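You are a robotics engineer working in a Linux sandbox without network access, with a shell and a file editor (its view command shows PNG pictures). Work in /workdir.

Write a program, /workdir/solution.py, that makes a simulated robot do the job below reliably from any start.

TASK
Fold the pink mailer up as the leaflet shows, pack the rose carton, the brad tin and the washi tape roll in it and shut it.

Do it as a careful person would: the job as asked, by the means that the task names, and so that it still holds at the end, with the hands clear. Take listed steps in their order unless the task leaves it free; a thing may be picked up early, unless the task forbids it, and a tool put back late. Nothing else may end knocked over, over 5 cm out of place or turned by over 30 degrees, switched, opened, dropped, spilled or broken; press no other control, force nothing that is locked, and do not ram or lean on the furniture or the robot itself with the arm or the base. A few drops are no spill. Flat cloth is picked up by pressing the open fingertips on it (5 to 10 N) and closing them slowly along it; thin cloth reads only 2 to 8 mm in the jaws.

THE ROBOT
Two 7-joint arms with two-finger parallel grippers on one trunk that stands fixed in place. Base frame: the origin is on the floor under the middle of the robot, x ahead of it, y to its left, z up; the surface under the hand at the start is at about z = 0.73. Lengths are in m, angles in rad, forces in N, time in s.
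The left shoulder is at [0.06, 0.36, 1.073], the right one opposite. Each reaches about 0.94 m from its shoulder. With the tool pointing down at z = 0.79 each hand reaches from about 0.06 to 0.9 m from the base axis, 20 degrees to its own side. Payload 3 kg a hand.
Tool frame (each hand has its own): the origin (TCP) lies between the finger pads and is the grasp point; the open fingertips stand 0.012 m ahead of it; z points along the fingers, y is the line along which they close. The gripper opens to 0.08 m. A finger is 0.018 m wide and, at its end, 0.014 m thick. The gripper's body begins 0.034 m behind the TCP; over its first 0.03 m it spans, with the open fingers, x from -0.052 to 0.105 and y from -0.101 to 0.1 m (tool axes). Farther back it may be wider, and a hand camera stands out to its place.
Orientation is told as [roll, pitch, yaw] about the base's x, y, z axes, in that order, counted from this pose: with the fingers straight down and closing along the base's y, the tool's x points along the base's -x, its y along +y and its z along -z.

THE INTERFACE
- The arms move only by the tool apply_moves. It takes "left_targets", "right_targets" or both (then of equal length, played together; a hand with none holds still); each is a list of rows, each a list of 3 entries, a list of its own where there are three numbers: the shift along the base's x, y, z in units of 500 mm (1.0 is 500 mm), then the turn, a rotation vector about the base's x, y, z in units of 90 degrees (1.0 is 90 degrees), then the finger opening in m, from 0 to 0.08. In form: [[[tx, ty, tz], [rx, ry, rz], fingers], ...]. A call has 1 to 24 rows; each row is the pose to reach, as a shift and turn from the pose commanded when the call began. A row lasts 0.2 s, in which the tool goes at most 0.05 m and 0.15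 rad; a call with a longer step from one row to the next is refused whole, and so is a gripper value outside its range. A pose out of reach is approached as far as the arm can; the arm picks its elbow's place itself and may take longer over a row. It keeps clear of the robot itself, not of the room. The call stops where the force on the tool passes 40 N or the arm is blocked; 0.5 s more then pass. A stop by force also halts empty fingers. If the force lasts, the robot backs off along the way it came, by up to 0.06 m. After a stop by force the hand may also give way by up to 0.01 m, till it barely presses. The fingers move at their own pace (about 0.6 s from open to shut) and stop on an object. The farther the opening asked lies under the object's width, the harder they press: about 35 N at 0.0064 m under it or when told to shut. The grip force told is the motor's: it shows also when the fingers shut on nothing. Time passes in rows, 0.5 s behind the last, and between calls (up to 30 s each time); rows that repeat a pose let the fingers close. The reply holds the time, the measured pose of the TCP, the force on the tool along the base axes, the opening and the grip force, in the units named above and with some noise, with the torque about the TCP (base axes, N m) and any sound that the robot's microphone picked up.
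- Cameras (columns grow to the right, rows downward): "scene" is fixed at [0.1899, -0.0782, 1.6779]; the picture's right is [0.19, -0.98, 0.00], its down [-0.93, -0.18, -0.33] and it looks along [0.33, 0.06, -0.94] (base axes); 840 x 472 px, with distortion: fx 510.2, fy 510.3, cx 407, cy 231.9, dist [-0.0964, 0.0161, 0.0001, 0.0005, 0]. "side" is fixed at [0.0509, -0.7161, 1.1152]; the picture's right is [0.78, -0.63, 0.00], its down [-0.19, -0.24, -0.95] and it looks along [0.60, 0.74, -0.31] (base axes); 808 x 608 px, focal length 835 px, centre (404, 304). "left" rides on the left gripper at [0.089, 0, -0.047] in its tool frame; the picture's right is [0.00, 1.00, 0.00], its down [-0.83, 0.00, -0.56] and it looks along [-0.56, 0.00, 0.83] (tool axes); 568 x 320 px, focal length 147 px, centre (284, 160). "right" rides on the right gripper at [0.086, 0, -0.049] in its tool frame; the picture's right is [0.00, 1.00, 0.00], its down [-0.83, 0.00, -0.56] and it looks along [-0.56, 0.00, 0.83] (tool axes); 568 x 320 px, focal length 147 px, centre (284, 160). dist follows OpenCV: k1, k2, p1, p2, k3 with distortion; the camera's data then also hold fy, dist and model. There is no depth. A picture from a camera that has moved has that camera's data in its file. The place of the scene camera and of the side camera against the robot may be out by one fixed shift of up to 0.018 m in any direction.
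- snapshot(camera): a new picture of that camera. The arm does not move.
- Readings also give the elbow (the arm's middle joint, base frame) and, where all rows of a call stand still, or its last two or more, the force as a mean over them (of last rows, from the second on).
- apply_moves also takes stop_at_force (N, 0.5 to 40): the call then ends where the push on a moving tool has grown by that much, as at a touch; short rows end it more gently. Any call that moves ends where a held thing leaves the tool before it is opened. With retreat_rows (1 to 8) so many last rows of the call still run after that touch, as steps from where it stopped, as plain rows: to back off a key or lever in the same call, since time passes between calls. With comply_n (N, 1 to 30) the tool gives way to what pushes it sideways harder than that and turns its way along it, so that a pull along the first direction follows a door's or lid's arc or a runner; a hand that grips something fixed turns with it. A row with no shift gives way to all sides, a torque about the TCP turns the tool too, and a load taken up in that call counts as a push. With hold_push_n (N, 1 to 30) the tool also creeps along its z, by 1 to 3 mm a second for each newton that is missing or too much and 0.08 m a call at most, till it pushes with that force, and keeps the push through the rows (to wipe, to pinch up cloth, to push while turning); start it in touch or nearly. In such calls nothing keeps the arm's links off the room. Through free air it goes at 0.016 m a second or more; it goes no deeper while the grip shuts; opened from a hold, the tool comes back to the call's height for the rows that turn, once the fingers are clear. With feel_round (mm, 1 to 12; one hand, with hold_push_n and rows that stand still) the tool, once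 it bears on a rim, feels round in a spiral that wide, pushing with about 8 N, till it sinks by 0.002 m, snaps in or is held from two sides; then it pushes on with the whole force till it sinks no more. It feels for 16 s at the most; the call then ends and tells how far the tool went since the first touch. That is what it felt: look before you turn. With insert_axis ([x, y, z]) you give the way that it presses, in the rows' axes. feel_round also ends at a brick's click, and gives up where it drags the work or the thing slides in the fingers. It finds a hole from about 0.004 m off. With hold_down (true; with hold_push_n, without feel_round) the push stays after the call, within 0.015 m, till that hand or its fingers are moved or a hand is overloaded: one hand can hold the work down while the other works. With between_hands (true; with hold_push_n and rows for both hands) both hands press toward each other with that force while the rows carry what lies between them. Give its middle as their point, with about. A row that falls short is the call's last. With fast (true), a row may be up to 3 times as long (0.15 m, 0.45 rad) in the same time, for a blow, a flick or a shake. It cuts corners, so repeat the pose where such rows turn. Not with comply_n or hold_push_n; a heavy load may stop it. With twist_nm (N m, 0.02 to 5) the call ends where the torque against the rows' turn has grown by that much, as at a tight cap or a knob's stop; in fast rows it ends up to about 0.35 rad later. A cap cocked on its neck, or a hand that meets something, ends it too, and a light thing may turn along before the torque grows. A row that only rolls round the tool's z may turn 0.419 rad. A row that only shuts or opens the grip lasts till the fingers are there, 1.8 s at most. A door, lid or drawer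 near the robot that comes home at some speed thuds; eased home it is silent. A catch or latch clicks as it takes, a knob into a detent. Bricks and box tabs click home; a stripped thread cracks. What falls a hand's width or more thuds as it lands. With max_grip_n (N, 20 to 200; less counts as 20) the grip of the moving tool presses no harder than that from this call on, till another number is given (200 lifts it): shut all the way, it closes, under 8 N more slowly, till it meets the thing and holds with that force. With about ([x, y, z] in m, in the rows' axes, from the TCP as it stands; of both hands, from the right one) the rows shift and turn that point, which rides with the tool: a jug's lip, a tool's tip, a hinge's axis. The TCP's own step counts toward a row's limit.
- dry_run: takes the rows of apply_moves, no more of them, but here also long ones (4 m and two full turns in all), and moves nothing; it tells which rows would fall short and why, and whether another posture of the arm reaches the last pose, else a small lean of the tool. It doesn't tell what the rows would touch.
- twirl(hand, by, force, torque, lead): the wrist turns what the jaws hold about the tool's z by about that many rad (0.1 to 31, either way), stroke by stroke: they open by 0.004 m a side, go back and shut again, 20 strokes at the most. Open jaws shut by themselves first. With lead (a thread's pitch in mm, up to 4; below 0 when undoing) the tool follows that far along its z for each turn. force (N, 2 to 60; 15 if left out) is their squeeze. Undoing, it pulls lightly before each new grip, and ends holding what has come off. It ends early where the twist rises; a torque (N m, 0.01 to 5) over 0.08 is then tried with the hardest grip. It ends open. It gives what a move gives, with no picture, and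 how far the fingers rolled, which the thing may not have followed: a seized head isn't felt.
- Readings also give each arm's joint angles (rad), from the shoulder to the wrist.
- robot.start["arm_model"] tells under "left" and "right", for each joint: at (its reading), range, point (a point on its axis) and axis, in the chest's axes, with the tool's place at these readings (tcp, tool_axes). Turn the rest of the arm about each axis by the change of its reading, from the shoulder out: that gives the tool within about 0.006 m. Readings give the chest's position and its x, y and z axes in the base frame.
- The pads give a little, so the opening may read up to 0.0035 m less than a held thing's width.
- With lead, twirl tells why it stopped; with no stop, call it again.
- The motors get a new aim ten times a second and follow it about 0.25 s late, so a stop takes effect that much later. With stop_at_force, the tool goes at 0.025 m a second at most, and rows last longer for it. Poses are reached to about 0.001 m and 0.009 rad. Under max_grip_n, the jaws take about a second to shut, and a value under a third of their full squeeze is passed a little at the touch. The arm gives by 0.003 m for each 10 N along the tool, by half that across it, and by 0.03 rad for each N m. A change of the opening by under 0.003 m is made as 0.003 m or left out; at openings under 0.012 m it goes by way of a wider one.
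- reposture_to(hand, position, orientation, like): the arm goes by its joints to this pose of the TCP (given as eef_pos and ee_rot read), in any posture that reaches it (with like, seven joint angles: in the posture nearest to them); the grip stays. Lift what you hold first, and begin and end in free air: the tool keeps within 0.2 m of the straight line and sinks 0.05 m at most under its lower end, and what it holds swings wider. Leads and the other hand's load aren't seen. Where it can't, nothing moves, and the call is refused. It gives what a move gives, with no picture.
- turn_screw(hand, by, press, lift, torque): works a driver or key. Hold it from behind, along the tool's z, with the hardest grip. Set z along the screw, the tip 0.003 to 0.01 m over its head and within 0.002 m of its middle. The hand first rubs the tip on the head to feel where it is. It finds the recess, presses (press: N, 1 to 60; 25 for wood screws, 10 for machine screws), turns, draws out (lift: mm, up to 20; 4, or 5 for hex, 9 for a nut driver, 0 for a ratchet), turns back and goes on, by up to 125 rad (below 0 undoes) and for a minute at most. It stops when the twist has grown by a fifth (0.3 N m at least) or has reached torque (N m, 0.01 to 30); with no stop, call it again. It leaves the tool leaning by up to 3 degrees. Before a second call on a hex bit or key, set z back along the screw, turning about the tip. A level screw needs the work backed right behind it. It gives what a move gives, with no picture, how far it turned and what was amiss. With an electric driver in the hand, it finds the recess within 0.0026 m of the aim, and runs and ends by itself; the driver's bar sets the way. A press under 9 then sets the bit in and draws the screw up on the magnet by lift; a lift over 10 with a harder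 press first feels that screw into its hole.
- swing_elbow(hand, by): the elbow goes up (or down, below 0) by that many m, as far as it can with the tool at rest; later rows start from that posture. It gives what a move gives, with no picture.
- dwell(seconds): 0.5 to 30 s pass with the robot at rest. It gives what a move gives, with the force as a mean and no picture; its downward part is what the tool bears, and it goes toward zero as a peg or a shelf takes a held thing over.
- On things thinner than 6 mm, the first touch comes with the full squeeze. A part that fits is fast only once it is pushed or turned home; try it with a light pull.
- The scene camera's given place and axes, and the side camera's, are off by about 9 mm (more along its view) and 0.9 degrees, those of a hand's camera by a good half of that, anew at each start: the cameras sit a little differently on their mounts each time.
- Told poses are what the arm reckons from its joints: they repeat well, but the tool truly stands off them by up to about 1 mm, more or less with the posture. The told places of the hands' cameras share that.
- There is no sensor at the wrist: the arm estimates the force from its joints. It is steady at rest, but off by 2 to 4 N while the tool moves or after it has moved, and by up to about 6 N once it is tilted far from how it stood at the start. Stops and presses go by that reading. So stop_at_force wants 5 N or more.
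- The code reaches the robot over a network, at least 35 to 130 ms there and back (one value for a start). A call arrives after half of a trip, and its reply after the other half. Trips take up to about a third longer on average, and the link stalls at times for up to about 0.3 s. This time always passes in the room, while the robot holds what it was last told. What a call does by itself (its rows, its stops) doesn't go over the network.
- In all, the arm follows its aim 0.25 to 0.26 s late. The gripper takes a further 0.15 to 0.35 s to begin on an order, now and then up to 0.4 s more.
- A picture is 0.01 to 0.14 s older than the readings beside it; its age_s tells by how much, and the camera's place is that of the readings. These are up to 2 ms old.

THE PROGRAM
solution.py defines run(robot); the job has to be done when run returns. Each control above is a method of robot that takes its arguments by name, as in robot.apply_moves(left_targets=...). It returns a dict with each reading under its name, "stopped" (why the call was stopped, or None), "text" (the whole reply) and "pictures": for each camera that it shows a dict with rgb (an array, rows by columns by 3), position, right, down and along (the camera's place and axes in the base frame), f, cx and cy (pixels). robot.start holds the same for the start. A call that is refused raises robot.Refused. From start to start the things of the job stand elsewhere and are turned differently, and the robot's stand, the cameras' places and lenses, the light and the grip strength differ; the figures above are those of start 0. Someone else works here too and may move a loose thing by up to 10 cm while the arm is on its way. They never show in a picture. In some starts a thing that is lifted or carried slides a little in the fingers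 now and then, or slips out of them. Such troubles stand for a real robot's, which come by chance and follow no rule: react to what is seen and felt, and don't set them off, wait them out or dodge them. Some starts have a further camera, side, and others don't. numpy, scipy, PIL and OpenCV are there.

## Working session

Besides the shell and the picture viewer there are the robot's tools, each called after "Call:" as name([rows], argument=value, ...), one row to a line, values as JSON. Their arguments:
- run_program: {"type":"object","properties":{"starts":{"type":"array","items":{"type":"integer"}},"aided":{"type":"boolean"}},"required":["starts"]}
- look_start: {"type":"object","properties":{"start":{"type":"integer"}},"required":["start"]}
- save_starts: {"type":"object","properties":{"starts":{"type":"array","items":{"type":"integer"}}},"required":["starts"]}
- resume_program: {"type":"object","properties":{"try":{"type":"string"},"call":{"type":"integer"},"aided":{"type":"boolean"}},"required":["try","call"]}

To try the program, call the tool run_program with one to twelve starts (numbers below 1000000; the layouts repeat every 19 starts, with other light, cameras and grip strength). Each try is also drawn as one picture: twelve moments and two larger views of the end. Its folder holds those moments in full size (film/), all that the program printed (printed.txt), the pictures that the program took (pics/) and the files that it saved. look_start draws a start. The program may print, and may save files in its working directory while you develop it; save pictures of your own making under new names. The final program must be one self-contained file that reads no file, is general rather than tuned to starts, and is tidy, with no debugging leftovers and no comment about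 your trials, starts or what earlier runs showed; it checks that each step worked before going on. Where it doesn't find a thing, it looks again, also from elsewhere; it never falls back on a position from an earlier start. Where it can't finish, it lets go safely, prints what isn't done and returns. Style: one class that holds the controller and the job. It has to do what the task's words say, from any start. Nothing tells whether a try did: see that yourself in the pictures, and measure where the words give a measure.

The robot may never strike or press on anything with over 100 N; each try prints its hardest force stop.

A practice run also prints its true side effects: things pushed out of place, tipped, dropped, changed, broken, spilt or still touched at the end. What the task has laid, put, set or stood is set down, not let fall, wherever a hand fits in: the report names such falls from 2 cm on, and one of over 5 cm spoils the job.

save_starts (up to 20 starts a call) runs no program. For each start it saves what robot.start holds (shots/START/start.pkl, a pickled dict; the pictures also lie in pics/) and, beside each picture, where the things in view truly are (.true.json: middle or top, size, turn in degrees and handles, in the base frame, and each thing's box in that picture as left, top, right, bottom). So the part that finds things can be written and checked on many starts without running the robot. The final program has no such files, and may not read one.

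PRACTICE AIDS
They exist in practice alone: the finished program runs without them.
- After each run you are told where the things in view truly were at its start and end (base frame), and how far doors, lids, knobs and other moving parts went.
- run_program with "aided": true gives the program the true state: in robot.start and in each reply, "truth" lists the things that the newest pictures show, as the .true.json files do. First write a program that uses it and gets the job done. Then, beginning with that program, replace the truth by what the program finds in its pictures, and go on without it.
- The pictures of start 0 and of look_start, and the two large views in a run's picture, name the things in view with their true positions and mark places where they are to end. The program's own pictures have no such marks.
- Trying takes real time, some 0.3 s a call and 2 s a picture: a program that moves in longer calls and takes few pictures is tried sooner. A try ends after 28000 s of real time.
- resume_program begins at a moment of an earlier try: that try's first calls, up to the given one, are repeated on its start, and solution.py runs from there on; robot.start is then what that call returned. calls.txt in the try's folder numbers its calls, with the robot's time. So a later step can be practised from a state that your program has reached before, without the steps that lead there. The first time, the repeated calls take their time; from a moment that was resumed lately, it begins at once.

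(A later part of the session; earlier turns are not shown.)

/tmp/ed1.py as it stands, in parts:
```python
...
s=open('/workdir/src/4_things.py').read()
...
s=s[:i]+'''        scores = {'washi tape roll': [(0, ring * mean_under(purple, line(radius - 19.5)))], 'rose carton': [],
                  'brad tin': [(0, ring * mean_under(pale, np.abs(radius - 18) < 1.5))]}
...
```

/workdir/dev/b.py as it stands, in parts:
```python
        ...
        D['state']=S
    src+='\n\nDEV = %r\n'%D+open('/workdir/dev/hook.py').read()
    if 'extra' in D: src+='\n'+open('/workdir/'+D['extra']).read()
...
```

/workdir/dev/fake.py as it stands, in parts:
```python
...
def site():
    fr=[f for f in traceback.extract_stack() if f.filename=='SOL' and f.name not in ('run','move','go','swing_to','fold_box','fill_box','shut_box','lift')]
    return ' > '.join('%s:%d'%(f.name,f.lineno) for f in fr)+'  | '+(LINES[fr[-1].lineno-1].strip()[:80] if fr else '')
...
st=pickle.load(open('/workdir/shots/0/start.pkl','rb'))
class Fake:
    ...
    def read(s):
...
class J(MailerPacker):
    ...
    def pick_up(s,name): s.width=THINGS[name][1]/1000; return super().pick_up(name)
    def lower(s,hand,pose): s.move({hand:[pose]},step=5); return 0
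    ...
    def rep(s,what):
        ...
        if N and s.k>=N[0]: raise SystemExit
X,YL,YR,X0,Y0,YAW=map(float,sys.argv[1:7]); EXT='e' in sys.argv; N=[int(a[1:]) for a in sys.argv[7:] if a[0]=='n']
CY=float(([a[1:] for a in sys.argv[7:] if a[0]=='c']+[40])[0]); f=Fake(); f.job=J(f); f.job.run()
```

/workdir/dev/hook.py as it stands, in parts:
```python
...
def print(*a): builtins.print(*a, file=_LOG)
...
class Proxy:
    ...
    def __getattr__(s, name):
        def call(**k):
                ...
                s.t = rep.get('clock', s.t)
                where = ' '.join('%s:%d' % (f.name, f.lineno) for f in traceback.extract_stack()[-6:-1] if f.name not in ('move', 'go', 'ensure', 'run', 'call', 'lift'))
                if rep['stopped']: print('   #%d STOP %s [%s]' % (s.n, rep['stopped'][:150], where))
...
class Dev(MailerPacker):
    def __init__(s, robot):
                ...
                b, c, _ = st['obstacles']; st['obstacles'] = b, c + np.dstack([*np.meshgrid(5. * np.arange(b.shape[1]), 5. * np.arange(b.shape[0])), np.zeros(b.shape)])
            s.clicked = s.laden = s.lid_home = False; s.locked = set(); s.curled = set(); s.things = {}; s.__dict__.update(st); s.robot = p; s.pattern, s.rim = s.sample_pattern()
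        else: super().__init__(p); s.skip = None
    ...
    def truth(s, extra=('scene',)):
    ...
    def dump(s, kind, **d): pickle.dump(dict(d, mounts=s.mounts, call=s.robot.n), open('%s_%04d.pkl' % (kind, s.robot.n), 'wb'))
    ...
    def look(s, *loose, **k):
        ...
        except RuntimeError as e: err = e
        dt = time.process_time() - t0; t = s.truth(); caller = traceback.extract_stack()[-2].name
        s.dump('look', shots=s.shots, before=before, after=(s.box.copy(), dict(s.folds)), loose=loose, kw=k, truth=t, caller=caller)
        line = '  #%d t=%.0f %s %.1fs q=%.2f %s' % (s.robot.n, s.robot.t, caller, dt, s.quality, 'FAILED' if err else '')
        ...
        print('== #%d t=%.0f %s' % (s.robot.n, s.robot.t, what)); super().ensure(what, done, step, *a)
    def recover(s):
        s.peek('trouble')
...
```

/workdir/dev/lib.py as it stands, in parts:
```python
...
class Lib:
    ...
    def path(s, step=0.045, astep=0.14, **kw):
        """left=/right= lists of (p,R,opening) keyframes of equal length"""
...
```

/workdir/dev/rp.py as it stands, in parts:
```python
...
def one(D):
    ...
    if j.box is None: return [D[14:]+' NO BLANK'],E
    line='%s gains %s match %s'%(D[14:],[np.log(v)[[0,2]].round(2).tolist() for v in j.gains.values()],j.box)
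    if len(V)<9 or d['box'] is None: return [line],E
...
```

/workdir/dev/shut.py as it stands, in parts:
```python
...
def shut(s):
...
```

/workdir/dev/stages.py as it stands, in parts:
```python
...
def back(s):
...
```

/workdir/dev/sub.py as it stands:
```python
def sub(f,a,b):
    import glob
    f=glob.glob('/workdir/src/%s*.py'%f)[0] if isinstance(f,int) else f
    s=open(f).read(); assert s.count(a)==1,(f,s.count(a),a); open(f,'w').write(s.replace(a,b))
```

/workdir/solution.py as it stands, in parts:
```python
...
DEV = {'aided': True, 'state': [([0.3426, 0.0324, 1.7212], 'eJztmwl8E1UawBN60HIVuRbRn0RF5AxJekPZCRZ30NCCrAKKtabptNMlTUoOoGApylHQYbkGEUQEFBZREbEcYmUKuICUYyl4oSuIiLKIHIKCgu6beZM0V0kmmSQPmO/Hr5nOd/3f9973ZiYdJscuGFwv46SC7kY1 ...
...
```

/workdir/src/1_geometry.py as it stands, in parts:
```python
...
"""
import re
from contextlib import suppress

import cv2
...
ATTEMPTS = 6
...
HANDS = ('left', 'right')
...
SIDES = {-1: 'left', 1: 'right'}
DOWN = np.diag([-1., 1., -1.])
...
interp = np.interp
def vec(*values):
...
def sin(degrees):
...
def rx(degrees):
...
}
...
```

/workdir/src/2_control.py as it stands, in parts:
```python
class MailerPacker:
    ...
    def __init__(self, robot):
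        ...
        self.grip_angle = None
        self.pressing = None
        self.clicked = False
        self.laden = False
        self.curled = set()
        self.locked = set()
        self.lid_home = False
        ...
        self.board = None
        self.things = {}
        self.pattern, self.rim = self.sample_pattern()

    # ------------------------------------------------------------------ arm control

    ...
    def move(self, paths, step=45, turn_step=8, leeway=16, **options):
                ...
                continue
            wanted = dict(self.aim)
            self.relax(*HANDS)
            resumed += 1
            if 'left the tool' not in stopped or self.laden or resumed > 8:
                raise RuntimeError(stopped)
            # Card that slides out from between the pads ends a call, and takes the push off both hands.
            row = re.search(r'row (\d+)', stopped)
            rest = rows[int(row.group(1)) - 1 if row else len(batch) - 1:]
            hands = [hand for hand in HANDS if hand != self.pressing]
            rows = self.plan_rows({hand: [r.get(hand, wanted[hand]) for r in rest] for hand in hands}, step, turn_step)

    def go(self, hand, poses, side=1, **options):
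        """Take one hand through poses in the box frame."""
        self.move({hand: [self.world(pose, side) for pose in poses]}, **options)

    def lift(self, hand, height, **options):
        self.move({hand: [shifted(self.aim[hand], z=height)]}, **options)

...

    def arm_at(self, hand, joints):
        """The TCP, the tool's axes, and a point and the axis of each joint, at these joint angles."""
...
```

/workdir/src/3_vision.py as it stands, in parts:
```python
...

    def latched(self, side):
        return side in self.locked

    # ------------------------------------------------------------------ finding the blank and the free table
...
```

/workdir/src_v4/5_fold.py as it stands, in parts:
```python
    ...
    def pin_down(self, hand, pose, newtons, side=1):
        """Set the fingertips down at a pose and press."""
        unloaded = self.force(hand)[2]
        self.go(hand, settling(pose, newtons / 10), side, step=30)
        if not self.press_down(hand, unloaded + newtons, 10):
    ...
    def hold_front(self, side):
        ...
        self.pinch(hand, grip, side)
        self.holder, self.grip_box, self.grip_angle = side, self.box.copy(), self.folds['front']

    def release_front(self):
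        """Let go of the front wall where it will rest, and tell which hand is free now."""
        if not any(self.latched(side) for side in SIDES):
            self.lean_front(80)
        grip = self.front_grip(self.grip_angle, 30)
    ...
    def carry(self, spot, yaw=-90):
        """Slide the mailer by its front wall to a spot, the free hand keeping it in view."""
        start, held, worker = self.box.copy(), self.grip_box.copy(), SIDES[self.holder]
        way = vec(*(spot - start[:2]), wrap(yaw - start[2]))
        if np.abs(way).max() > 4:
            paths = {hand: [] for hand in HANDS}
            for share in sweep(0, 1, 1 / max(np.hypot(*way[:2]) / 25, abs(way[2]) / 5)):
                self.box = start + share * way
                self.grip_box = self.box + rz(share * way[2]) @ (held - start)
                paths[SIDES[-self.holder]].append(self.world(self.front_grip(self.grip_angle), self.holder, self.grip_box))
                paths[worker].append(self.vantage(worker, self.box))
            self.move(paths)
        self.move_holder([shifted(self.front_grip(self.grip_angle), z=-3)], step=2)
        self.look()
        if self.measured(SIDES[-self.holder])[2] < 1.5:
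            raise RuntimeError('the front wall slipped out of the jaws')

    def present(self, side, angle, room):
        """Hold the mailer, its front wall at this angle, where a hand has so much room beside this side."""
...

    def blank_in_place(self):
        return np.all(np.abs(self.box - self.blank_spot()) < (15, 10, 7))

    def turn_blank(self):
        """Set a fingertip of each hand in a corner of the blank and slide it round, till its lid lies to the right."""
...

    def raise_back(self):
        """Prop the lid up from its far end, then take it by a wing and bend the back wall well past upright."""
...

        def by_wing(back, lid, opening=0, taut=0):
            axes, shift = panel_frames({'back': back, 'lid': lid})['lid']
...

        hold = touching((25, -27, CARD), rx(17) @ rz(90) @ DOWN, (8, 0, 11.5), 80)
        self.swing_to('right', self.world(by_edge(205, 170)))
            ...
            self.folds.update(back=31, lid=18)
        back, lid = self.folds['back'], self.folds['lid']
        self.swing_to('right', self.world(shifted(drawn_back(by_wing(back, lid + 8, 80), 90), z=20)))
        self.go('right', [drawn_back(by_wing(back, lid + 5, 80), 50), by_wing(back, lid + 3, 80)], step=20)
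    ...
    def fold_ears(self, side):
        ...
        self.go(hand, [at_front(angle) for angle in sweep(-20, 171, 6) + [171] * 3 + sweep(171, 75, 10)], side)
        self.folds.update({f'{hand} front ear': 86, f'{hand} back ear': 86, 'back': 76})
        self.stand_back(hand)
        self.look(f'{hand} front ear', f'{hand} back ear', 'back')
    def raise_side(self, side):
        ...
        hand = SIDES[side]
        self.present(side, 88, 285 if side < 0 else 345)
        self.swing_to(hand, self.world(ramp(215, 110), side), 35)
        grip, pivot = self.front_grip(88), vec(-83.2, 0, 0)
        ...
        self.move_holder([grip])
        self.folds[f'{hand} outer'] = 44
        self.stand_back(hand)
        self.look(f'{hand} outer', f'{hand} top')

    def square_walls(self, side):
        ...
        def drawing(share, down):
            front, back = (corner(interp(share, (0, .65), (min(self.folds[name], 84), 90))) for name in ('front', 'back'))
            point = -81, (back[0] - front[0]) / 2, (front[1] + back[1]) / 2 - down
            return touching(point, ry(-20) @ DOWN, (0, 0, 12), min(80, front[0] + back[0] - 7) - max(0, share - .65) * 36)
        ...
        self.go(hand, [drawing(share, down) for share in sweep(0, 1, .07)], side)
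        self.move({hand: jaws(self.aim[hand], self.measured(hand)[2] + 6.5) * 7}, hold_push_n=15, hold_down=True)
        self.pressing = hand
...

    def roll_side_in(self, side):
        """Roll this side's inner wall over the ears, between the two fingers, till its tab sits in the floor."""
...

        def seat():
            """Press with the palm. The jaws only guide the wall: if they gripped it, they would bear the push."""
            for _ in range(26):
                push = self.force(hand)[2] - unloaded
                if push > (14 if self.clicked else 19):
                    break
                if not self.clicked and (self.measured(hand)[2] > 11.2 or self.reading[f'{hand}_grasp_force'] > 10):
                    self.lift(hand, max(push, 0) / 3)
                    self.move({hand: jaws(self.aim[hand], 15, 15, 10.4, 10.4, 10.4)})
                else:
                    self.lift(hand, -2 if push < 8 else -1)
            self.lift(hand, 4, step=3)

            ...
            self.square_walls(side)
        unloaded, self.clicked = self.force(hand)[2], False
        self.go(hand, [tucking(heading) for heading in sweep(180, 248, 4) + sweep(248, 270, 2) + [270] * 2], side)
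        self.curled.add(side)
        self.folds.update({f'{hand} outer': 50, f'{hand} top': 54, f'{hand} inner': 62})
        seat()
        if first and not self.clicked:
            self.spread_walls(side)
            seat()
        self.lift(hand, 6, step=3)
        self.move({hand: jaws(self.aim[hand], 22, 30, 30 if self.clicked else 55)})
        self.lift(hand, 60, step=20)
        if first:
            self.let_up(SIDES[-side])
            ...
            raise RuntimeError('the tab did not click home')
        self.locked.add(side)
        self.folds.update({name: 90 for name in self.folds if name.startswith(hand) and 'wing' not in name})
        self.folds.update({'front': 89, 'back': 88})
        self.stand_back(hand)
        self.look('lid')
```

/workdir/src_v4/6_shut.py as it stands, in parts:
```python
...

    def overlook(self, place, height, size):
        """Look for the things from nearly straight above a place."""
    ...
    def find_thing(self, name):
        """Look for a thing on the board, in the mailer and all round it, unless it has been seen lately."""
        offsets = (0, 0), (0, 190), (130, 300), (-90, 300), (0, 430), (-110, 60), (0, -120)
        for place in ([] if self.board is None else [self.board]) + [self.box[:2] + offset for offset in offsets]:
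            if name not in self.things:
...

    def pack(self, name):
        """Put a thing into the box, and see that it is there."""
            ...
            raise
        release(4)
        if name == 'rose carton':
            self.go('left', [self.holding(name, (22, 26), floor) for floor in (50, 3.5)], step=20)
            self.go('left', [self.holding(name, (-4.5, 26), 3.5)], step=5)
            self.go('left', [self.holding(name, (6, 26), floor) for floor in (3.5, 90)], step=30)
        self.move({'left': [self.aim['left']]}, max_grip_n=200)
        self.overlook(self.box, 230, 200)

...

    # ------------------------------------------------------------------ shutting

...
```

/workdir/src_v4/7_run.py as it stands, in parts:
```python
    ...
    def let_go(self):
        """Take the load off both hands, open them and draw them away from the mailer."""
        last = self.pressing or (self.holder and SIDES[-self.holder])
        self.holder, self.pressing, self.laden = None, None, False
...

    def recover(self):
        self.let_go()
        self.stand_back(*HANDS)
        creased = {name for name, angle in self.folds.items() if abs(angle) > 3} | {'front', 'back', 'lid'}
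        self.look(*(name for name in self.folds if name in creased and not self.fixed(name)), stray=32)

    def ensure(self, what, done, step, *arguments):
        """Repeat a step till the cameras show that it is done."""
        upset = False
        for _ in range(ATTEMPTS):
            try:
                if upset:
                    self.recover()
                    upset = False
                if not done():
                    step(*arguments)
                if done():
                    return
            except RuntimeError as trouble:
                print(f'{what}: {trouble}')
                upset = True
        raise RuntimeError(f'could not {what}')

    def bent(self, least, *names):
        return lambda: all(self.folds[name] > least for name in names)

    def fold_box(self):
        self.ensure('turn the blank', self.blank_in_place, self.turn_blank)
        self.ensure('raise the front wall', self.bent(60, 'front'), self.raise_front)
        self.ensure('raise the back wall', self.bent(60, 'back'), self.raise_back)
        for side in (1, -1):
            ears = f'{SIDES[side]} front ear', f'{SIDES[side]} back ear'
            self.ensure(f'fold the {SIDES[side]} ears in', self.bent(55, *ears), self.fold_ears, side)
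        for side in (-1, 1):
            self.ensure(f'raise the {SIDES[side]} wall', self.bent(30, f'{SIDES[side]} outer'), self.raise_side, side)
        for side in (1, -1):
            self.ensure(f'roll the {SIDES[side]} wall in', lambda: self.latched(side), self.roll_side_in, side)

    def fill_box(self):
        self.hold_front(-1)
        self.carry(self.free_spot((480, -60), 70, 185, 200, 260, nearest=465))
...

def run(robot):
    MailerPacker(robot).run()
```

View /workdir/v/a.png

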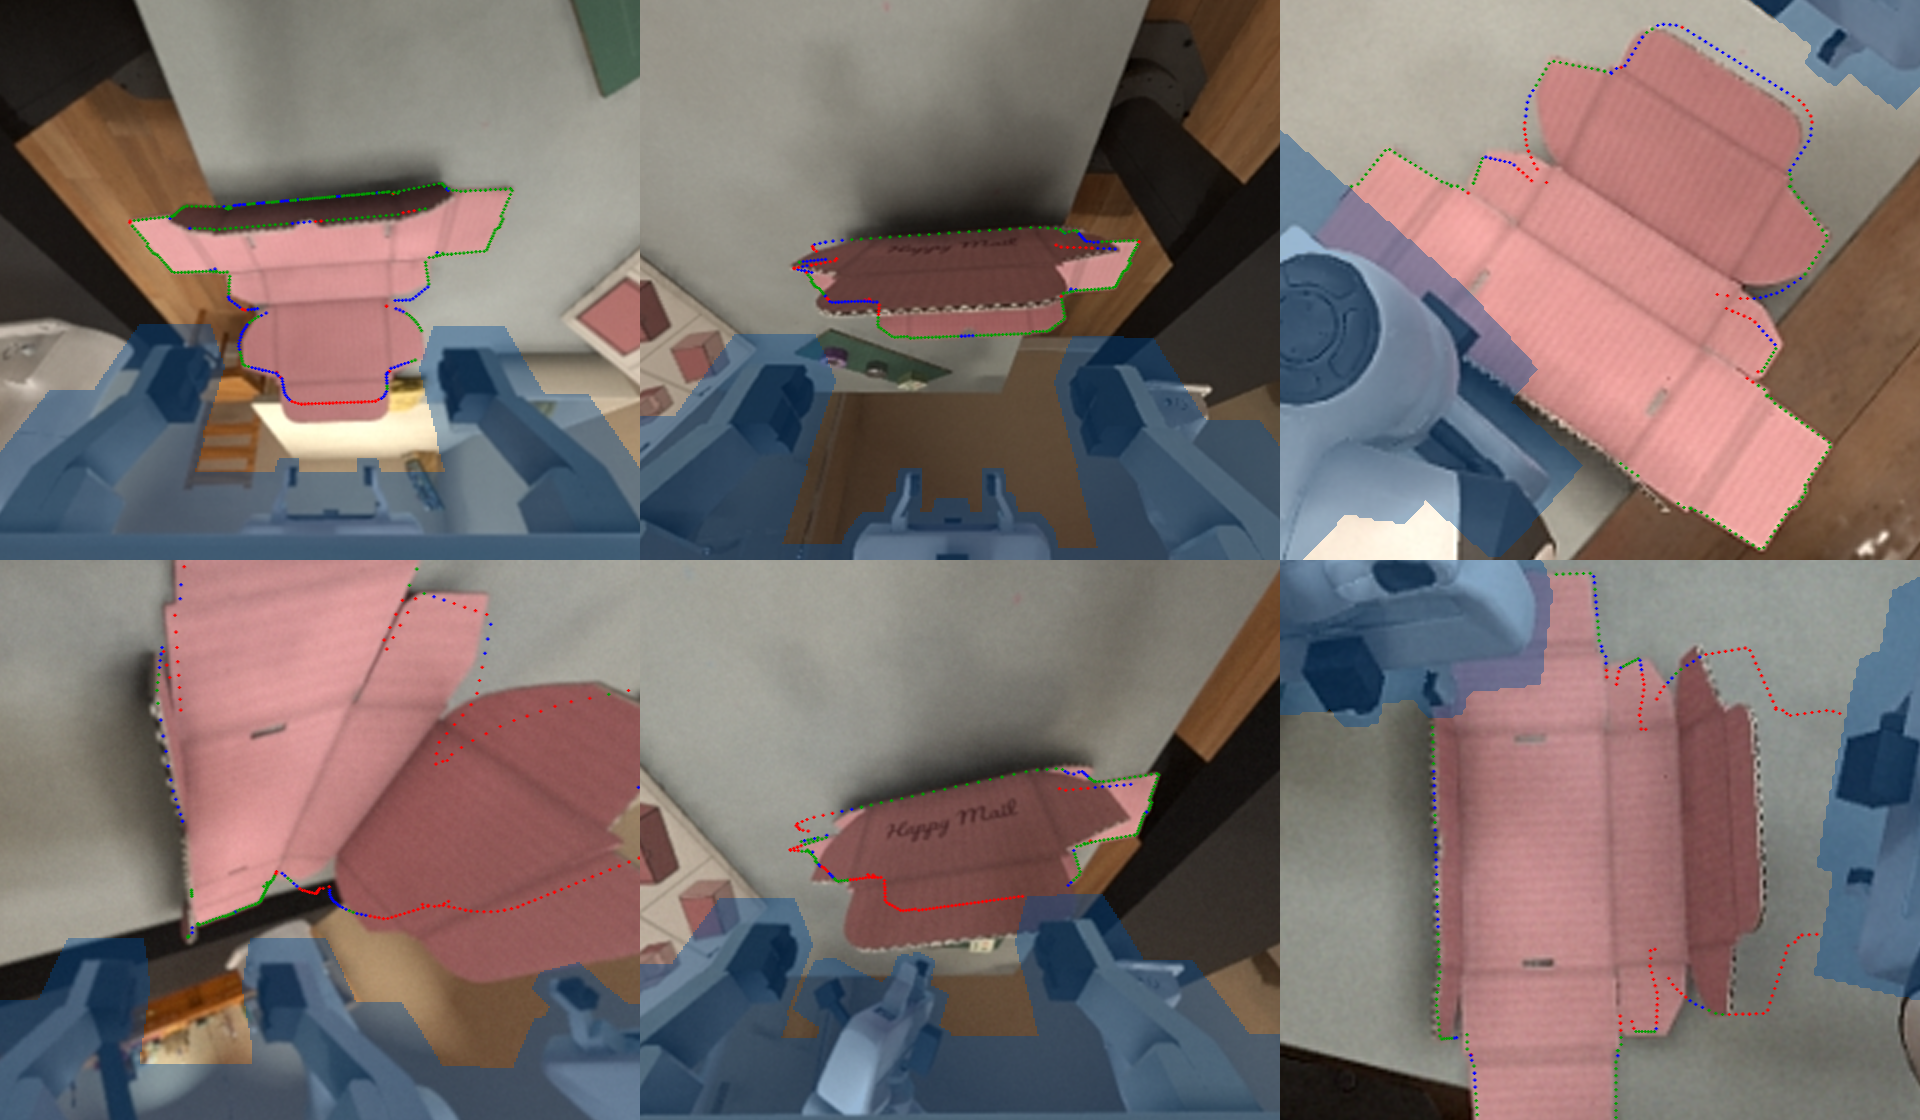

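```bash
cd /workdir; cat > /tmp/e2.py <<'EOF'
import sys; sys.path.insert(0,'/workdir/dev')
from sub import sub
sub(3,'''        if 'back' in loose and 'lid' in loose:
            shapes = [{**self.folds, 'back': back, 'lid': lid} for back in range(0, 91, 9) for lid in range(-54, 91, 9)]
            self.folds = max([self.folds] + shapes, key=lambda folds: score(self.box, folds))
''','')
sub(3,'''            for name in loose if size <= 8 else ():
''','''            if size == 8 and 'back' in loose and 'lid' in loose:
                shapes = [{**self.folds, 'back': a, 'lid': b} for a in range(0, 91, 9) for b in range(-54, 91, 9)]
                self.folds = max([self.folds] + shapes, key=lambda folds: score(self.box, folds))
                best = score(self.box, self.folds)
            for name in loose if size <= 8 else ():
''')
EOF
python3 /tmp/e2.py; sed -i 's/\[np.log(v)\[\[0,2\]\].round(2).tolist()/[np.log(v).astype(float)[[0,2]].round(2).tolist()/' dev/rp.py; python3 dev/rp.py '066_start2[367]*'; python3 dev/dr.py '066_start26' 160 
```

```text
066_start23 gains [[0.0, 0.0], [-0.0, 0.01], [0.0, -0.01]] match [ 558. -218. -225.] q 0.97 [0.4 0.3 0.1] board [687.2 126.3]
   0288 recover       q 0.00 FAILED [ 178.6   38.4 -149.7] 
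066_start26 gains [[-0.0, 0.0], [-0.01, 0.02], [-0.05, 0.02]] match [ 550. -210.  -75.] q 0.97 [0.8 0.1 0.4] board [633.2 190.4]
   0165 hold_front    q 0.48 FAILED [ 1.1 -1.4  0.6] 
066_start27 gains [[-0.01, -0.0], [-0.01, 0.01], [0.03, -0.02]] match [ 430. -226.  -40.] q 0.96 [-1.4  0.  -0. ] board [484.2 119.2]
   0214 hold_front    q 0.35 FAILED [-0.  -2.3 -0.2] 
   0231 hold_front    q 0.35 FAILED [-0.4 -2.8 -0.1] 
   0248 hold_front    q 0.38 FAILED [-0.3 -2.7 -0.2] 
   0265 hold_front    q 0.36 FAILED [-0.6 -2.4 -0.3] 
   0282 hold_front    q 0.38 FAILED [-0.4 -2.4 -0.2] 
   0299 hold_front    q 0.38 FAILED [-0.4 -2.5 -0.3] 
n 61 rms [0.71, 0.91, 0.37, 0.83] mean [0.04, -0.13, -0.02, 0.82]
160 q 0.88 [ 473.9  -97.3 -173.7] {'fro': 72, 'bac': 28, 'lid': 29, 'LFear': -7, 'LBear': -4, 'RFear': -6, 'RBear': -3}
```

```bash
cd /workdir; cat > /tmp/e3.py <<'EOF'
import sys,re; sys.path.insert(0,'/workdir/dev')
from sub import sub
def between(f,a,b,new):
    import glob
    f=glob.glob('/workdir/src/%s*.py'%f)[0]; s=open(f).read(); assert s.count(a)==1,(a,s.count(a)); i=s.index(a); j=s.index(b,i) if b else len(s); open(f,'w').write(s[:i]+new+s[j:])
# ---- control
sub(2,"        self.pressing = None\n","        self.anchor = None\n        self.pressing = None\n")
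sub(2,"        self.curled = set()\n","        self.swept = set()\n")
between(2,"            wanted = dict(self.aim)\n","    def go(self",'''            wanted = dict(self.aim)
            self.relax(*HANDS)
            row = re.search(r'row (\\d+)', stopped)
            rest = rows[int(row.group(1)) - 1 if row else len(batch) - 1:]
            # Card that slides out from between the pads ends a call, and so does a jolt to a hand that bears down.
            slid = 'left the tool' in stopped and not self.laden
            jolted = f'({self.pressing} hand): the force' in stopped and all(
                hand != self.pressing and np.linalg.norm(self.aim[hand][0] - rest[0][hand][0]) < 8 for hand in rest[0])
            resumed += 1 if slid else 3
            if not (slid or jolted) or resumed > 10:
                raise RuntimeError(stopped)
            if jolted:
                self.bear_down(self.pressing, self.aim[self.pressing][2])
            hands = [hand for hand in HANDS if hand != self.pressing]
            rows = self.plan_rows({hand: [r.get(hand, wanted[hand]) for r in rest] for hand in hands}, step, turn_step)

''')
sub(2,'''    def arm_at(self''','''    def bear_down(self, hand, opening):
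        """Let a hand push down by itself, and keep that push while the other hand works."""
        self.pressing = hand
        self.move({hand: jaws(self.aim[hand], opening) * 7}, hold_push_n=14, hold_down=True)

    def arm_at(self''')
# ---- folding
sub(5,'''        unloaded = self.force(hand)[2]
        self.go(hand, settling(''','''        self.anchor, unloaded = hand, self.force(hand)[2]
        self.go(hand, settling(''')
sub(5,"        self.holder, self.grip_box, self.grip_angle = side, self.box.copy(), self.folds['front']","        self.holder, self.anchor, self.grip_box, self.grip_angle = side, hand, self.box.copy(), self.folds['front']")
sub(5,'''                paths[SIDES[-self.holder]].append(self.world(self.front_grip(self.grip_angle), self.holder, self.grip_box))
''','''                paths[hand].append(self.world(grip, self.holder, self.grip_box))
''')
sub(5,'''        start, held, worker = self.box.copy(), self.grip_box.copy(), SIDES[self.holder]
''','''        start, held, grip = self.box.copy(), self.grip_box.copy(), self.front_grip(self.grip_angle)
        hand, worker = SIDES[-self.holder], SIDES[self.holder]
''')
sub(5,"            paths = {hand: [] for hand in HANDS}\n","            paths = {hand: [], worker: []}\n")
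sub(5,'''        self.move_holder([shifted(self.front_grip(self.grip_angle), z=-3)], step=2)
        self.look()
        if self.measured(SIDES[-self.holder])[2] < 1.5:''','''        self.move_holder([shifted(grip, z=-3)], step=2)
        self.look()
        if self.measured(hand)[2] < 1.5:''')
sub(5,'''    def blank_in_place(self):
        return np.all(np.abs(self.box - self.blank_spot()) < (15, 10, 7))

''','''    def lies_at(self, spot, *within):
        return bool(np.all(np.abs(self.box - spot) < within))

''')
sub(5,'''    def present(self, side''','''    def put_back(self, spot, side):
        """Bring the mailer to a spot and heading, and leave it free there."""
        self.hold_front(side)
        self.carry(spot[:2], spot[2])
        self.stand_back(self.release_front())

    def present(self, side''')
between(5,"    def raise_back(self):","        def by_wing(back, lid, opening=0, taut=0):",'''    def prop_lid(self):
        """Lift the lid's far end by friction, then push it on till the back wall stays a little up."""
        def by_edge(out, up):
            return touching((20, 51.5 + out, up), DOWN, (0, -14, 12), 0)

        def by_face(out, up, tilt=0):
            return touching((20, 51.5 + out, max(up, 2.5 + 18 * sin(tilt))), rx(-tilt) @ rz(-90) @ DOWN, (-9, 0, 12), 20)

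        def propping(angle):
            bend = interp(angle - self.folds['back'], (0, 20, 70), (0, 14, 38))
            shape = angle, self.folds['lid'] + bend, self.folds['tuck'] + bend / 4
            tilt = interp(chain_end(LID_CHAIN, shape)[1], (16, 34, 60), (0, 20, 28))
            return by_face(*chain_end(LID_CHAIN, shape, tilt, 18), tilt)

        def measure(*loose):
            self.swing_to('right', self.vantage('right', self.world((vec(0, 70, 0), DOWN, 0))[0]))
            self.look(*loose)

        def end_is_down():
            return on_panel('tuck', self.folds, (0, 250, 0))[2] < 9

        if end_is_down():
            self.swing_to('right', self.world(by_edge(205, 170)))
            low = self.feel_table({'right': self.world(by_edge(205, 0))})['right'] + .3
            self.meet_edge('right', by_edge(196.6, low), vec(0, -1, 0))
            self.go('right', [by_edge(*chain_end(LID_CHAIN, (a, 1.15 * a, .35 * a), 0, 0, interp(a, (10, 22), (2, 5))))
                              for a in sweep(0, 12, 1) + sweep(12, 22, 2) + sweep(22, 5, 3)])
            self.go('right', [by_edge(215, 35), by_edge(215, 150)], step=20)
            felt, self.folds['lid'] = self.box.copy(), 12
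            measure('lid')
            if end_is_down():
                raise RuntimeError('the end of the lid did not come up')
            if self.lies_at(felt, 5, 5, 3):
                self.box = felt
        first = self.folds['back']
        self.swing_to('right', self.world(shifted(propping(first), y=25, z=120)))
        self.go('right', [shifted(propping(first), y=14, z=20)], step=30)
        self.go('right', [shifted(propping(first), y=12), propping(first)], step=4)
        self.go('right', [propping(angle) for angle in sweep(first, first + 12, 1) + sweep(first + 12, 65, 2)])
        self.go('right', [by_face(40, 182, 28), by_face(110, 190, 28)], step=30)
        self.folds.update(back=31, lid=18)
        measure('back', 'lid')

    def raise_back(self):
        """Prop the lid up, take it by a wing and bend the back wall well past upright."""
''')
between(5,"        hold = touching((25, -27, CARD)","        back, lid = self.folds['back'], self.folds['lid']\n",'''        def wing_is_low():
            return by_wing(self.folds['back'], self.folds['lid'])[0][2] < 65

        hold = touching((25, -27, CARD), rx(17) @ rz(90) @ DOWN, (8, 0, 11.5), 80)
        if not self.lies_at(self.blank_spot(), 35, 35, 20):
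            self.put_back(self.blank_spot(), 1)
        self.swing_to('left', self.world(shifted(hold, y=-30, z=130)))
        self.look()
        self.pin_down('left', hold, 17)
        for _ in range(2):
            if wing_is_low():
                self.prop_lid()
        if wing_is_low():
            raise RuntimeError('the lid did not stay up')
''')
sub(5,"        self.folds.update({f'{hand} front ear': 86, f'{hand} back ear': 86, 'back': 76})\n","        self.folds.update({f'{hand} front ear': 86, f'{hand} back ear': 86, 'back': 88 if self.locked else 76})\n        self.swept.add(side)\n")
sub(5,"        self.folds[f'{hand} outer'] = 44\n","        self.folds[f'{hand} outer'] = 44\n        self.swept.discard(side)\n")
sub(5,"            point = -81, (back[0]","            point = interp(share, (0, .25), (-81, -78)), (back[0]")
between(5,"        self.move({hand: jaws(self.aim[hand], self.measured(hand)[2] + 6.5)","    def roll_side_in","        self.bear_down(hand, self.measured(hand)[2] + 7.5)\n\n")
between(5,"        def seat():","        self.present(side, 88, 285 if side < 0 else 345)\n        if again:",'''        def seat():
            """Squeeze the tab up to its slot, then press with the palm. Jaws that kept gripping would bear the push."""
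            self.move({hand: jaws(self.aim[hand], 5.5, 5.5, 5.5, 9.5, 9.5, 9.5)})
            for _ in range(20):
                push = self.force(hand)[2] - unloaded
                if push > (14 if self.clicked else 17):
                    break
                self.lift(hand, -2 if push < 8 else -1)

        hand, first = SIDES[side], not self.latched(-side)
        again = self.folds[f'{hand} top'] + self.folds[f'{hand} inner'] > 60
''')
between(5,"        unloaded, self.clicked = self.force(hand)[2], False\n","        self.move({hand: jaws(self.aim[hand], 22, 30,",'''        unloaded, self.clicked = self.force(hand)[2], False
        self.folds.update({f'{hand} outer': 50, f'{hand} top': 52, f'{hand} inner': 45})
        self.go(hand, [tucking(heading) for heading in sweep(180, 248, 4) + sweep(248, 270, 2) + [270] * 2], side)
        seat()
        for _ in range(2):
            if not self.clicked:
                self.go(hand, [tucking(270)], side, step=3)
                if first:
                    self.bear_down(self.pressing, self.aim[self.pressing][2] + 3.2)
                seat()
        self.lift(hand, 9, step=3)
''')
# ---- packing
sub(6,", (-110, 60), (0, -120)\n",", (-110, 60)\n")
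sub(6,'''        release(4)
        if name == 'rose carton':''','''        release(4)
        self.move({'left': jaws(self.aim['left'], 0, 0, 0)}, max_grip_n=200)
        if name == 'rose carton':''')
sub(6,"        self.move({'left': [self.aim['left']]}, max_grip_n=200)\n","")
sub(6,'''    def overlook(self''','''    def packing_spot(self):
        return vec(*self.free_spot((480, -60), 70, 185, 200, 260, nearest=465), self.box[2] + wrap(-90 - self.box[2]))

    def overlook(self''')
# ---- the job
between(7,"        last = self.pressing or","    def recover",'''        if self.pressing:
            self.relax(self.pressing)
        self.holder, self.pressing, self.laden = None, None, False
        for hand in sorted(HANDS, key=lambda hand: hand == self.anchor):
            pose = drawn_back(self.measured(hand), 3)[:2] + (min(self.measured(hand)[2] + 36, 80),)
            with suppress(RuntimeError):
                self.move({hand: jaws(pose, self.aim[hand][2])}, leeway=100)
                self.move({hand: [pose] * 4 + [drawn_back(pose, 50)]}, step=10, leeway=100, max_grip_n=200)

''')
between(7,"    def ensure(self","def run(robot)",'''    def steps(self):
        """The job in its order: each step's purpose, whether the cameras show it done, and the call that does it."""
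        def bent(least, *names):
            return all(self.folds[name] > least for name in names)

        def ears(side):
            return f'{SIDES[side]} front ear', f'{SIDES[side]} back ear'

        def side_is_up(side):
            return bent(30, f'{SIDES[side]} outer')

        begun = any(bent(30, ear) for side in SIDES for ear in ears(side))
        yield 'turn the blank', bent(25, 'front') or self.lies_at(self.blank_spot(), 15, 10, 7), self.turn_blank
        yield 'raise the front wall', begun or bent(60, 'front'), self.raise_front
        yield 'raise the back wall', begun or bent(60, 'back'), self.raise_back
        for side in (1, -1):
            done = side_is_up(side) or side in self.swept and bent(55, *ears(side))
            yield f'fold the {SIDES[side]} ears in', done, self.fold_ears, side
        for side in (-1, 1):
            yield f'raise the {SIDES[side]} wall', side_is_up(side), self.raise_side, side
        for side in (1, -1):
            yield f'roll the {SIDES[side]} wall in', self.latched(side), self.roll_side_in, side
        spot = self.packing_spot()
        done = bent(20, 'left wing') or bent(20, 'right wing') or not self.holder and self.lies_at(spot, 35, 50, 12)
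        yield 'set the box out', done, self.put_back, spot, -1
        for name in THINGS:
            yield f'pack the {name}', self.packed(name), self.pack, name
        yield 'fold the flaps', self.flaps_folded or bent(80, 'left wing', 'right wing'), self.fold_flaps
        yield 'shut the lid', self.lid_home and bent(76, 'lid'), self.shut_lid

    def work(self):
        """Do the first step that is not done, again and again. After trouble, let go and look afresh."""
        tries, upset = Counter(), False
        while True:
            what, _, step, *arguments = next((s for s in self.steps() if not s[1]), (None, True, None))
            if not step and not upset:
                return
            tries[what] += 1
            if tries[what] > ATTEMPTS:
                raise RuntimeError(f'could not {what}')
            try:
                if upset:
                    self.recover()
                    tries[what], upset = tries[what] - 1, False
                else:
                    step(*arguments)
            except RuntimeError as trouble:
                print(f'While trying to {what}: {trouble}')
                upset = True

    def run(self):
        try:
            self.find_blank()
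            self.work()
        except RuntimeError as trouble:
            print(f'Not done: {trouble}')
            self.let_go()
        else:
            print('The mailer is folded, packed and shut.')


''')
sub(1,"import re\n","import re\nfrom collections import Counter\n")
EOF
python3 /tmp/e3.py; grep -n "flaps_folded\|curled\|blank_in_place" src/*
```

```text
src/7_run.py:47:        yield 'fold the flaps', self.flaps_folded or bent(80, 'left wing', 'right wing'), self.fold_flaps
```

```bash
cd /workdir; cat > /tmp/e4.py <<'EOF'
exec(open('/tmp/e3.py').read().split('# ---- control')[0])
between(7,"    def recover(self):","def run(robot)",'''    def recover(self):
        """Let go, and measure the mailer afresh, from other places if need be."""
        self.let_go()
        self.things = {}
        creased = {name for name, angle in self.folds.items() if abs(angle) > 3} | {'front', 'back', 'lid'}
        for turn in (0, 50, -50):
            with suppress(RuntimeError):
                self.stand_back(*HANDS)
                if turn:
                    self.move({hand: [self.vantage(hand, (480, self.box[1]), 150, 270, turn)] for hand in HANDS})
                self.look(*(name for name in self.folds if name in creased and not self.fixed(name)), stray=32)
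                for side, name in SIDES.items():
                    if self.folds[f'{name} outer'] > 78:
                        self.note_latch(side)
                self.stand_back(*HANDS)
                return
        raise RuntimeError('the mailer is no longer found')

    def steps(self):
        """The job in its order: whether each step is seen to be done, its purpose, and the call that does it."""
        def bent(least, *names):
            return all(self.folds[name] > least for name in names)

        ears = {side: (f'{name} front ear', f'{name} back ear') for side, name in SIDES.items()}
        side_up = {side: bent(30, f'{name} outer') for side, name in SIDES.items()}
        walls_up = any(bent(30, ear) for ear in ears[-1] + ears[1])
        yield bent(25, 'front') or self.lies_at(self.blank_spot(), 15, 10, 7), 'turn the blank', self.turn_blank
        yield walls_up or bent(60, 'front'), 'raise the front wall', self.raise_front
        yield walls_up or bent(60, 'back'), 'raise the back wall', self.raise_back
        for side in (1, -1):
            done = side_up[side] or side in self.swept and bent(55, *ears[side])
            yield done, f'fold the {SIDES[side]} ears in', self.fold_ears, side
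        for side in (-1, 1):
            yield side_up[side], f'raise the {SIDES[side]} wall', self.raise_side, side
        for side in (1, -1):
            yield side in self.locked, f'roll the {SIDES[side]} wall in', self.roll_side_in, side
        spot, closing = self.packing_spot(), any(bent(20, name) for name in ('lid', 'left wing', 'right wing'))
        yield closing or not self.holder and self.lies_at(spot, 35, 50, 12), 'set the box out', self.put_back, spot, -1
        for name in THINGS:
            yield name in self.packed, f'pack the {name}', self.pack, name
        yield bent(20, 'lid') or bent(80, 'left wing', 'right wing'), 'fold the flaps', self.fold_flaps
        yield self.lid_home and bent(76, 'lid'), 'shut the lid', self.shut_lid

    def next_step(self):
        return next((step for done, *step in self.steps() if not done), None)

    def work(self):
        """Do the first step that is not done, till none is left."""
        tries = Counter()
        for what, step, *arguments in iter(self.next_step, None):
            tries[what] += 1
            if tries[what] > ATTEMPTS:
                raise RuntimeError(f'could not {what}')
            try:
                step(*arguments)
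            except RuntimeError as trouble:
                print(f'While trying to {what}: {trouble}')
                self.recover()

    def run(self):
        try:
            self.find_blank()
            self.work()
        except RuntimeError as trouble:
            print(f'Not done: {trouble}')
            self.let_go()
        else:
            print('The mailer is folded, packed and shut.')


''')
sub(2,"        self.things = {}\n","        self.things = {}\n        self.packed = set()\n")
sub(3,'''    def latched(self, side):
        return side in self.locked
''','''    def note_latch(self, side):
        self.locked.add(side)
        self.folds.update({name: 90 for name in self.folds if self.fixed(name)}, front=89, back=88)
''')
sub(5,'''        self.locked.add(side)
        self.folds.update({name: 90 for name in self.folds if name.startswith(hand) and 'wing' not in name})
        self.folds.update({'front': 89, 'back': 88})
''','''        self.note_latch(side)
''')
sub(5,"        if not any(self.latched(side) for side in SIDES):\n","        if not self.locked:\n")
sub(5,"SIDES[side], not self.latched(-side)\n","SIDES[side], not self.locked\n")
sub(5,'''        self.hold_front(side)
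        self.carry(spot[:2], spot[2])
''','''        self.things = {}
        self.hold_front(side)
        self.carry(spot[:2], spot[2])
''')
between(6,"    def pack(self, name):","    # ------------------------------------------------------------------ shutting",'''    def stow(self, name):
        """Put a thing into the box, or back where it was if it does not go in."""
        def release(room):
            self.laden = False
            loose = jaws(self.aim['left'], THINGS[name][1] + room)[0]
            self.move({'left': [loose] * 3 + [shifted(loose, z=85)]}, step=20)
            self.move({'left': jaws(self.aim['left'], 0, 0, 0)}, max_grip_n=200)

        grasp = self.pick_up(name)
        self.laden = True
        try:
            self.set_down(name, grasp)
        except RuntimeError:
            if self.measured('left')[2] > 30:
                self.lift('left', 100 - self.aim['left'][0][2], step=25)
                self.move({'left': [shifted(grasp, z=100 - grasp[0][2]), shifted(grasp, z=12)]}, step=25)
                self.lower('left', grasp)
                release(8)
            raise
        release(4)
        if name == 'rose carton':
            self.go('left', [self.holding(name, (22, 26), floor) for floor in (50, 3.5)], step=20)
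            self.go('left', [self.holding(name, (-4.5, 26), 3.5)], step=5)
            self.go('left', [self.holding(name, (6, 26), floor) for floor in (3.5, 90)], step=30)

    def stowed(self, name):
        """Whether a thing was seen in the box, at its place or where no grip could bring it nearer."""
        if name not in self.things or not self.inside(self.things[name]):
            return False
        place = self.in_box(self.things[name])
        return abs(place[0]) > 26 or name != 'rose carton' and np.linalg.norm(place - STOWING[name]['goal']) < 9

    def pack(self, name):
        """Put a thing into the box, and see that it is there."""
        self.find_thing(name)
        if not self.stowed(name):
            self.stow(name)
            self.overlook(self.box, 230, 200)
            self.look()
        if self.stowed(name):
            self.packed.add(name)

''')
H='/workdir/dev/hook.py'
s=open(H).read(); i=s.index("    def ensure(s"); j=s.index("    def recover(s)")
s=s[:i]+'''    def next_step(s):
        step = super().next_step()
        if not step: return
        what = step[0]; st = {k: v for k, v in s.__dict__.items() if k not in ('robot', 'pattern', 'rim', 'shots', 'skip')}
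        st['reading'] = {k: v for k, v in st['reading'].items() if k not in ('pictures', 'truth')}
        pickle.dump(dict(st, call=s.robot.n, what=what), open('state_%04d_%s.pkl' % (s.robot.n, what.replace(' ', '_')), 'wb'))
        if DEV.get('until') == what: raise SystemExit
        print('== #%d t=%.0f %s' % (s.robot.n, s.robot.t, what)); return step
'''+s[j:]
s=s.replace("'go', 'ensure', 'run'","'go', 'work', 'run'").replace("s.clicked = s.laden = s.lid_home = False; s.locked = set(); s.curled = set(); s.things = {}; ","")
s=s.replace("t = s.truth(); caller =","t = s.truth(()); caller =").replace("truth=t, caller=caller)","truth=t, caller=caller, locked=set(s.locked))")
open(H,'w').write(s)
F='/workdir/dev/fake.py'
s=open(F).read(); i=s.index("    def ensure(s"); j=s.index("X,YL,YR,X0")
s=s[:i]+'''    what=None
    def next_step(s):
        if s.what: s.rep(s.what)
        s.k=getattr(s,'k',0)+1
        if N and s.k>N[0]: raise SystemExit
        step=super().next_step(); s.what=step and step[0]; return step
    def shut_lid(s): super().shut_lid(); s.lid_home=True
'''+s[j:]
s=s.replace("'fold_box','fill_box','shut_box'","'work'")
open(F,'w').write(s)
EOF
python3 /tmp/e4.py; grep -n "latched" src/* dev/hook.py dev/fake.py; python3 dev/fake.py 480 180 -450 480 -60 -120 e
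```

```text
src/3_vision.py:277:        """Whether a latched side holds this fold square."""
find                       t= 15 [ 480.  -60. -120.] (0.21, 'right', 4) arm 228 hand 99 err 0 {}
turn the blank             t= 43 [ 480.  -60. -180.] (0.28, 'right', 4) arm 120 hand 99 err 0 {65: [251, 251, 265, 265], 28: [148, 148, 181, 181], 8: [148, 148, 174, 174]}
raise the front wall       t= 92 [ 480.  -60. -180.] (0.46, 'right', 4) arm 51 hand 3 err 0 {28: [70, 81, 174, 145], 65: [157, 118, 241, 153], 8: [64, 69, 168, 32]}
      ! hand 24.08 raise_front:943 > feel_table:792  | self.move({hand: settling(pose, 1.2) for hand, pose in poses.items()}, step=30)
      ! hand 16.79 raise_front:944  | self.meet_edge('left', by_edge(50.5, low), vec(0, 1, 0))
      ! hand 9.27 raise_front:946  | self.go('left', arc + [by_edge(48, 47), by_edge(70, 50)])
      ! hand 3.37 raise_front:949  | self.go('left', [pushing(angle) for angle in sweep(15, 153, 4) + [153] * 3 + swe
raise the back wall        t=183 [ 480.  -60. -180.] (0.37, 'right', 4) arm 101 hand 18 err 0 {65: [128, 227, 151, 392], 28: [91, 147, 143, 371], 8: [79, 29, 30, 284]}
      ! hand 22.74 raise_back:1026  | self.go('right', [hauling(a) for a in sweep(back, 145, 3) + [145] * 2]
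      ! hand 17.71 raise_back:1028 > let_up:811  | self.lift(hand, 18, step=4)
      ! hand 18.24 raise_back:1029  | self.go('left', [shifted(hold, y=-10, z=45), shifted(hold, y=-130, z=110)])
fold the right ears in     t=231 [495. -60. -90.] (0.32, 'right', 4) arm 35 hand -5 err 0 {28: [89, 172, 184, 246], 65: [155, 189, 200, 280]}
      ! hand -4.97 fold_ears:1063  | self.go(hand, [at_back(angle) for angle in sweep(-20, 170, 6) + [170] * 3 + swee
      ! arm 35.22 fold_ears:1063  | self.go(hand, [at_back(angle) for angle in sweep(-20, 170, 6) + [170] * 3 + swee
      ! hand 23.47 fold_ears:1064  | self.go(hand, [shifted(at_back(75, 6), z=70), shifted(at_front(-20, 6), z=70), a
      ! hand 17.08 fold_ears:1065  | self.go(hand, [at_front(angle) for angle in sweep(-20, 171, 6) + [171] * 3 + swe
fold the left ears in      t=284 [ 495. -110.  -90.] (0.25, 'left', 6) arm 91 hand -5 err 0 {28: [91, 96, 263, 172], 65: [169, 155, 281, 189]}
      ! hand -4.73 fold_ears:1063  | self.go(hand, [at_back(angle) for angle in sweep(-20, 170, 6) + [170] * 3 + swee
      ! hand 24.31 fold_ears:1064  | self.go(hand, [shifted(at_back(75, 6), z=70), shifted(at_front(-20, 6), z=70), a
      ! hand 17.22 fold_ears:1065  | self.go(hand, [at_front(angle) for angle in sweep(-20, 171, 6) + [171] * 3 + swe
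raise the left wall        t=310 [ 495. -105.  -90.] (0.43, 'left', 4) arm 182 hand 56 err 0 {28: [70, 12, 289, 179], 65: [154, 47, 324, 195]}
raise the right wall       t=352 [495. -60. -90.] (0.32, 'right', 4) arm 182 hand 57 err 0 {28: [91, 12, 179, 289], 65: [169, 47, 195, 324]}
roll the right wall in     t=408 [495. -60. -90.] (0.4, 'right', 4) arm 104 hand 19 err 0 {28: [85, 5, 172, 183], 65: [166, 58, 203, 309]}
      ! hand 19.35 roll_side_in:1159  | self.go(hand, [tucking(heading) for heading in sweep(180, 248, 4) + sweep(248, 2
roll the left wall in      t=449 [ 495. -105.  -90.] (0.37, 'right', 4) arm 98 hand 3 err 0 {28: [91, 5, 183, 172], 65: [169, 17, 309, 189]}
      ! hand 2.55 roll_side_in:1159  | self.go(hand, [tucking(heading) for heading in sweep(180, 248, 4) + sweep(248, 2
      ! hand 8.86 roll_side_in:1160 > seat:1134  | self.move({hand: jaws(self.aim[hand], 5.5, 5.5, 5.5, 9.5, 9.5, 9.5)})
      ! hand 9.10 roll_side_in:1160 > seat:1139  | self.lift(hand, -2 if push < 8 else -1)
      ! hand 8.91 roll_side_in:1167  | self.lift(hand, 9, step=3)
      ! hand 8.91 roll_side_in:1168  | self.move({hand: jaws(self.aim[hand], 22, 30, 30 if self.clicked else 55)})
      ! hand 9.51 roll_side_in:1169  | self.lift(hand, 60, step=20)
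      ! hand 11.61 roll_side_in:1174 > move_holder:825  | self.move({SIDES[-self.holder]: [self.world(pose, self.holder, self.grip_box) fo
set the box out            t=457 [480. -60. -90.] (0.37, 'right', 4) arm 241 hand 194 err 0 {28: [70, -26, -57, 194], 65: [154, -3, -41, 211]}
pack the rose carton       t=492 [480. -60. -90.] (0.46, 'right', 4) arm 86 hand 38 err 0 {65: [113, 141, 534, 122], 28: [4, 108, 493, 35]}
pack the brad tin          t=518 [480. -60. -90.] (0.46, 'right', 4) arm 83 hand 32 err 0 {65: [106, 85, 471, 124], 28: [-2, 85, 415, 61]}
pack the washi tape roll   t=544 [480. -60. -90.] (0.46, 'right', 4) arm 86 hand 42 err 0 {65: [48, 94, 381, 106], 28: [37, 83, 325, 43]}
fold the flaps             t=613 [480. -60. -90.] (0.45, 'right', 6) arm 86 hand 57 err 0 {65: [0, 193, 288, 288], 28: [-41, 57, 241, 241]}
shut the lid               t=658 [480. -60. -90.] (0.42, 'right', 2) arm 63 hand 2 err 0 {65: [143, 104, 313, -24], 28: [37, 3, 193, -153]}
      ! hand 2.50 shut_lid:1409  | self.go('right', [astride(46, 0, -92, 70), astride(46, 30, -94, 69), astride(46,
      ! hand 2.50 shut_lid:1411  | self.go('right', [wedging(interp(tuck, (38, 116), (46, 54)), tuck) for tuck in [
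      ! hand 2.50 shut_lid:1412  | self.go('right', [wedging(angle, interp(angle, (65, 70), (116, 108))) for angle 
      ! hand 2.50 shut_lid:1413  | self.go('right', [astride(71, 44, -44), astride(72, 50, -56), astride(74, 50, -7
      ! hand 2.50 shut_lid:1414  | self.go('left', [pin(58)], -1, step=4)
      ! hand 10.25 shut_lid:1415  | self.go('left', [pin(62, 110)], -1, step=10)
      ! hand 11.90 shut_lid:1423 > stand_back:781  | self.swing_to(hand, self.vantage(hand, (max(self.box[0], 400), self.box[1])), 40
The mailer is folded, packed and shut.
```

```bash
cd /workdir; python3 dev/b.py aided fine peek=prop_lid,square_walls,roll_side_in trace=seat,bear_down; grep -c "" solution.py
```

```text
1632
```

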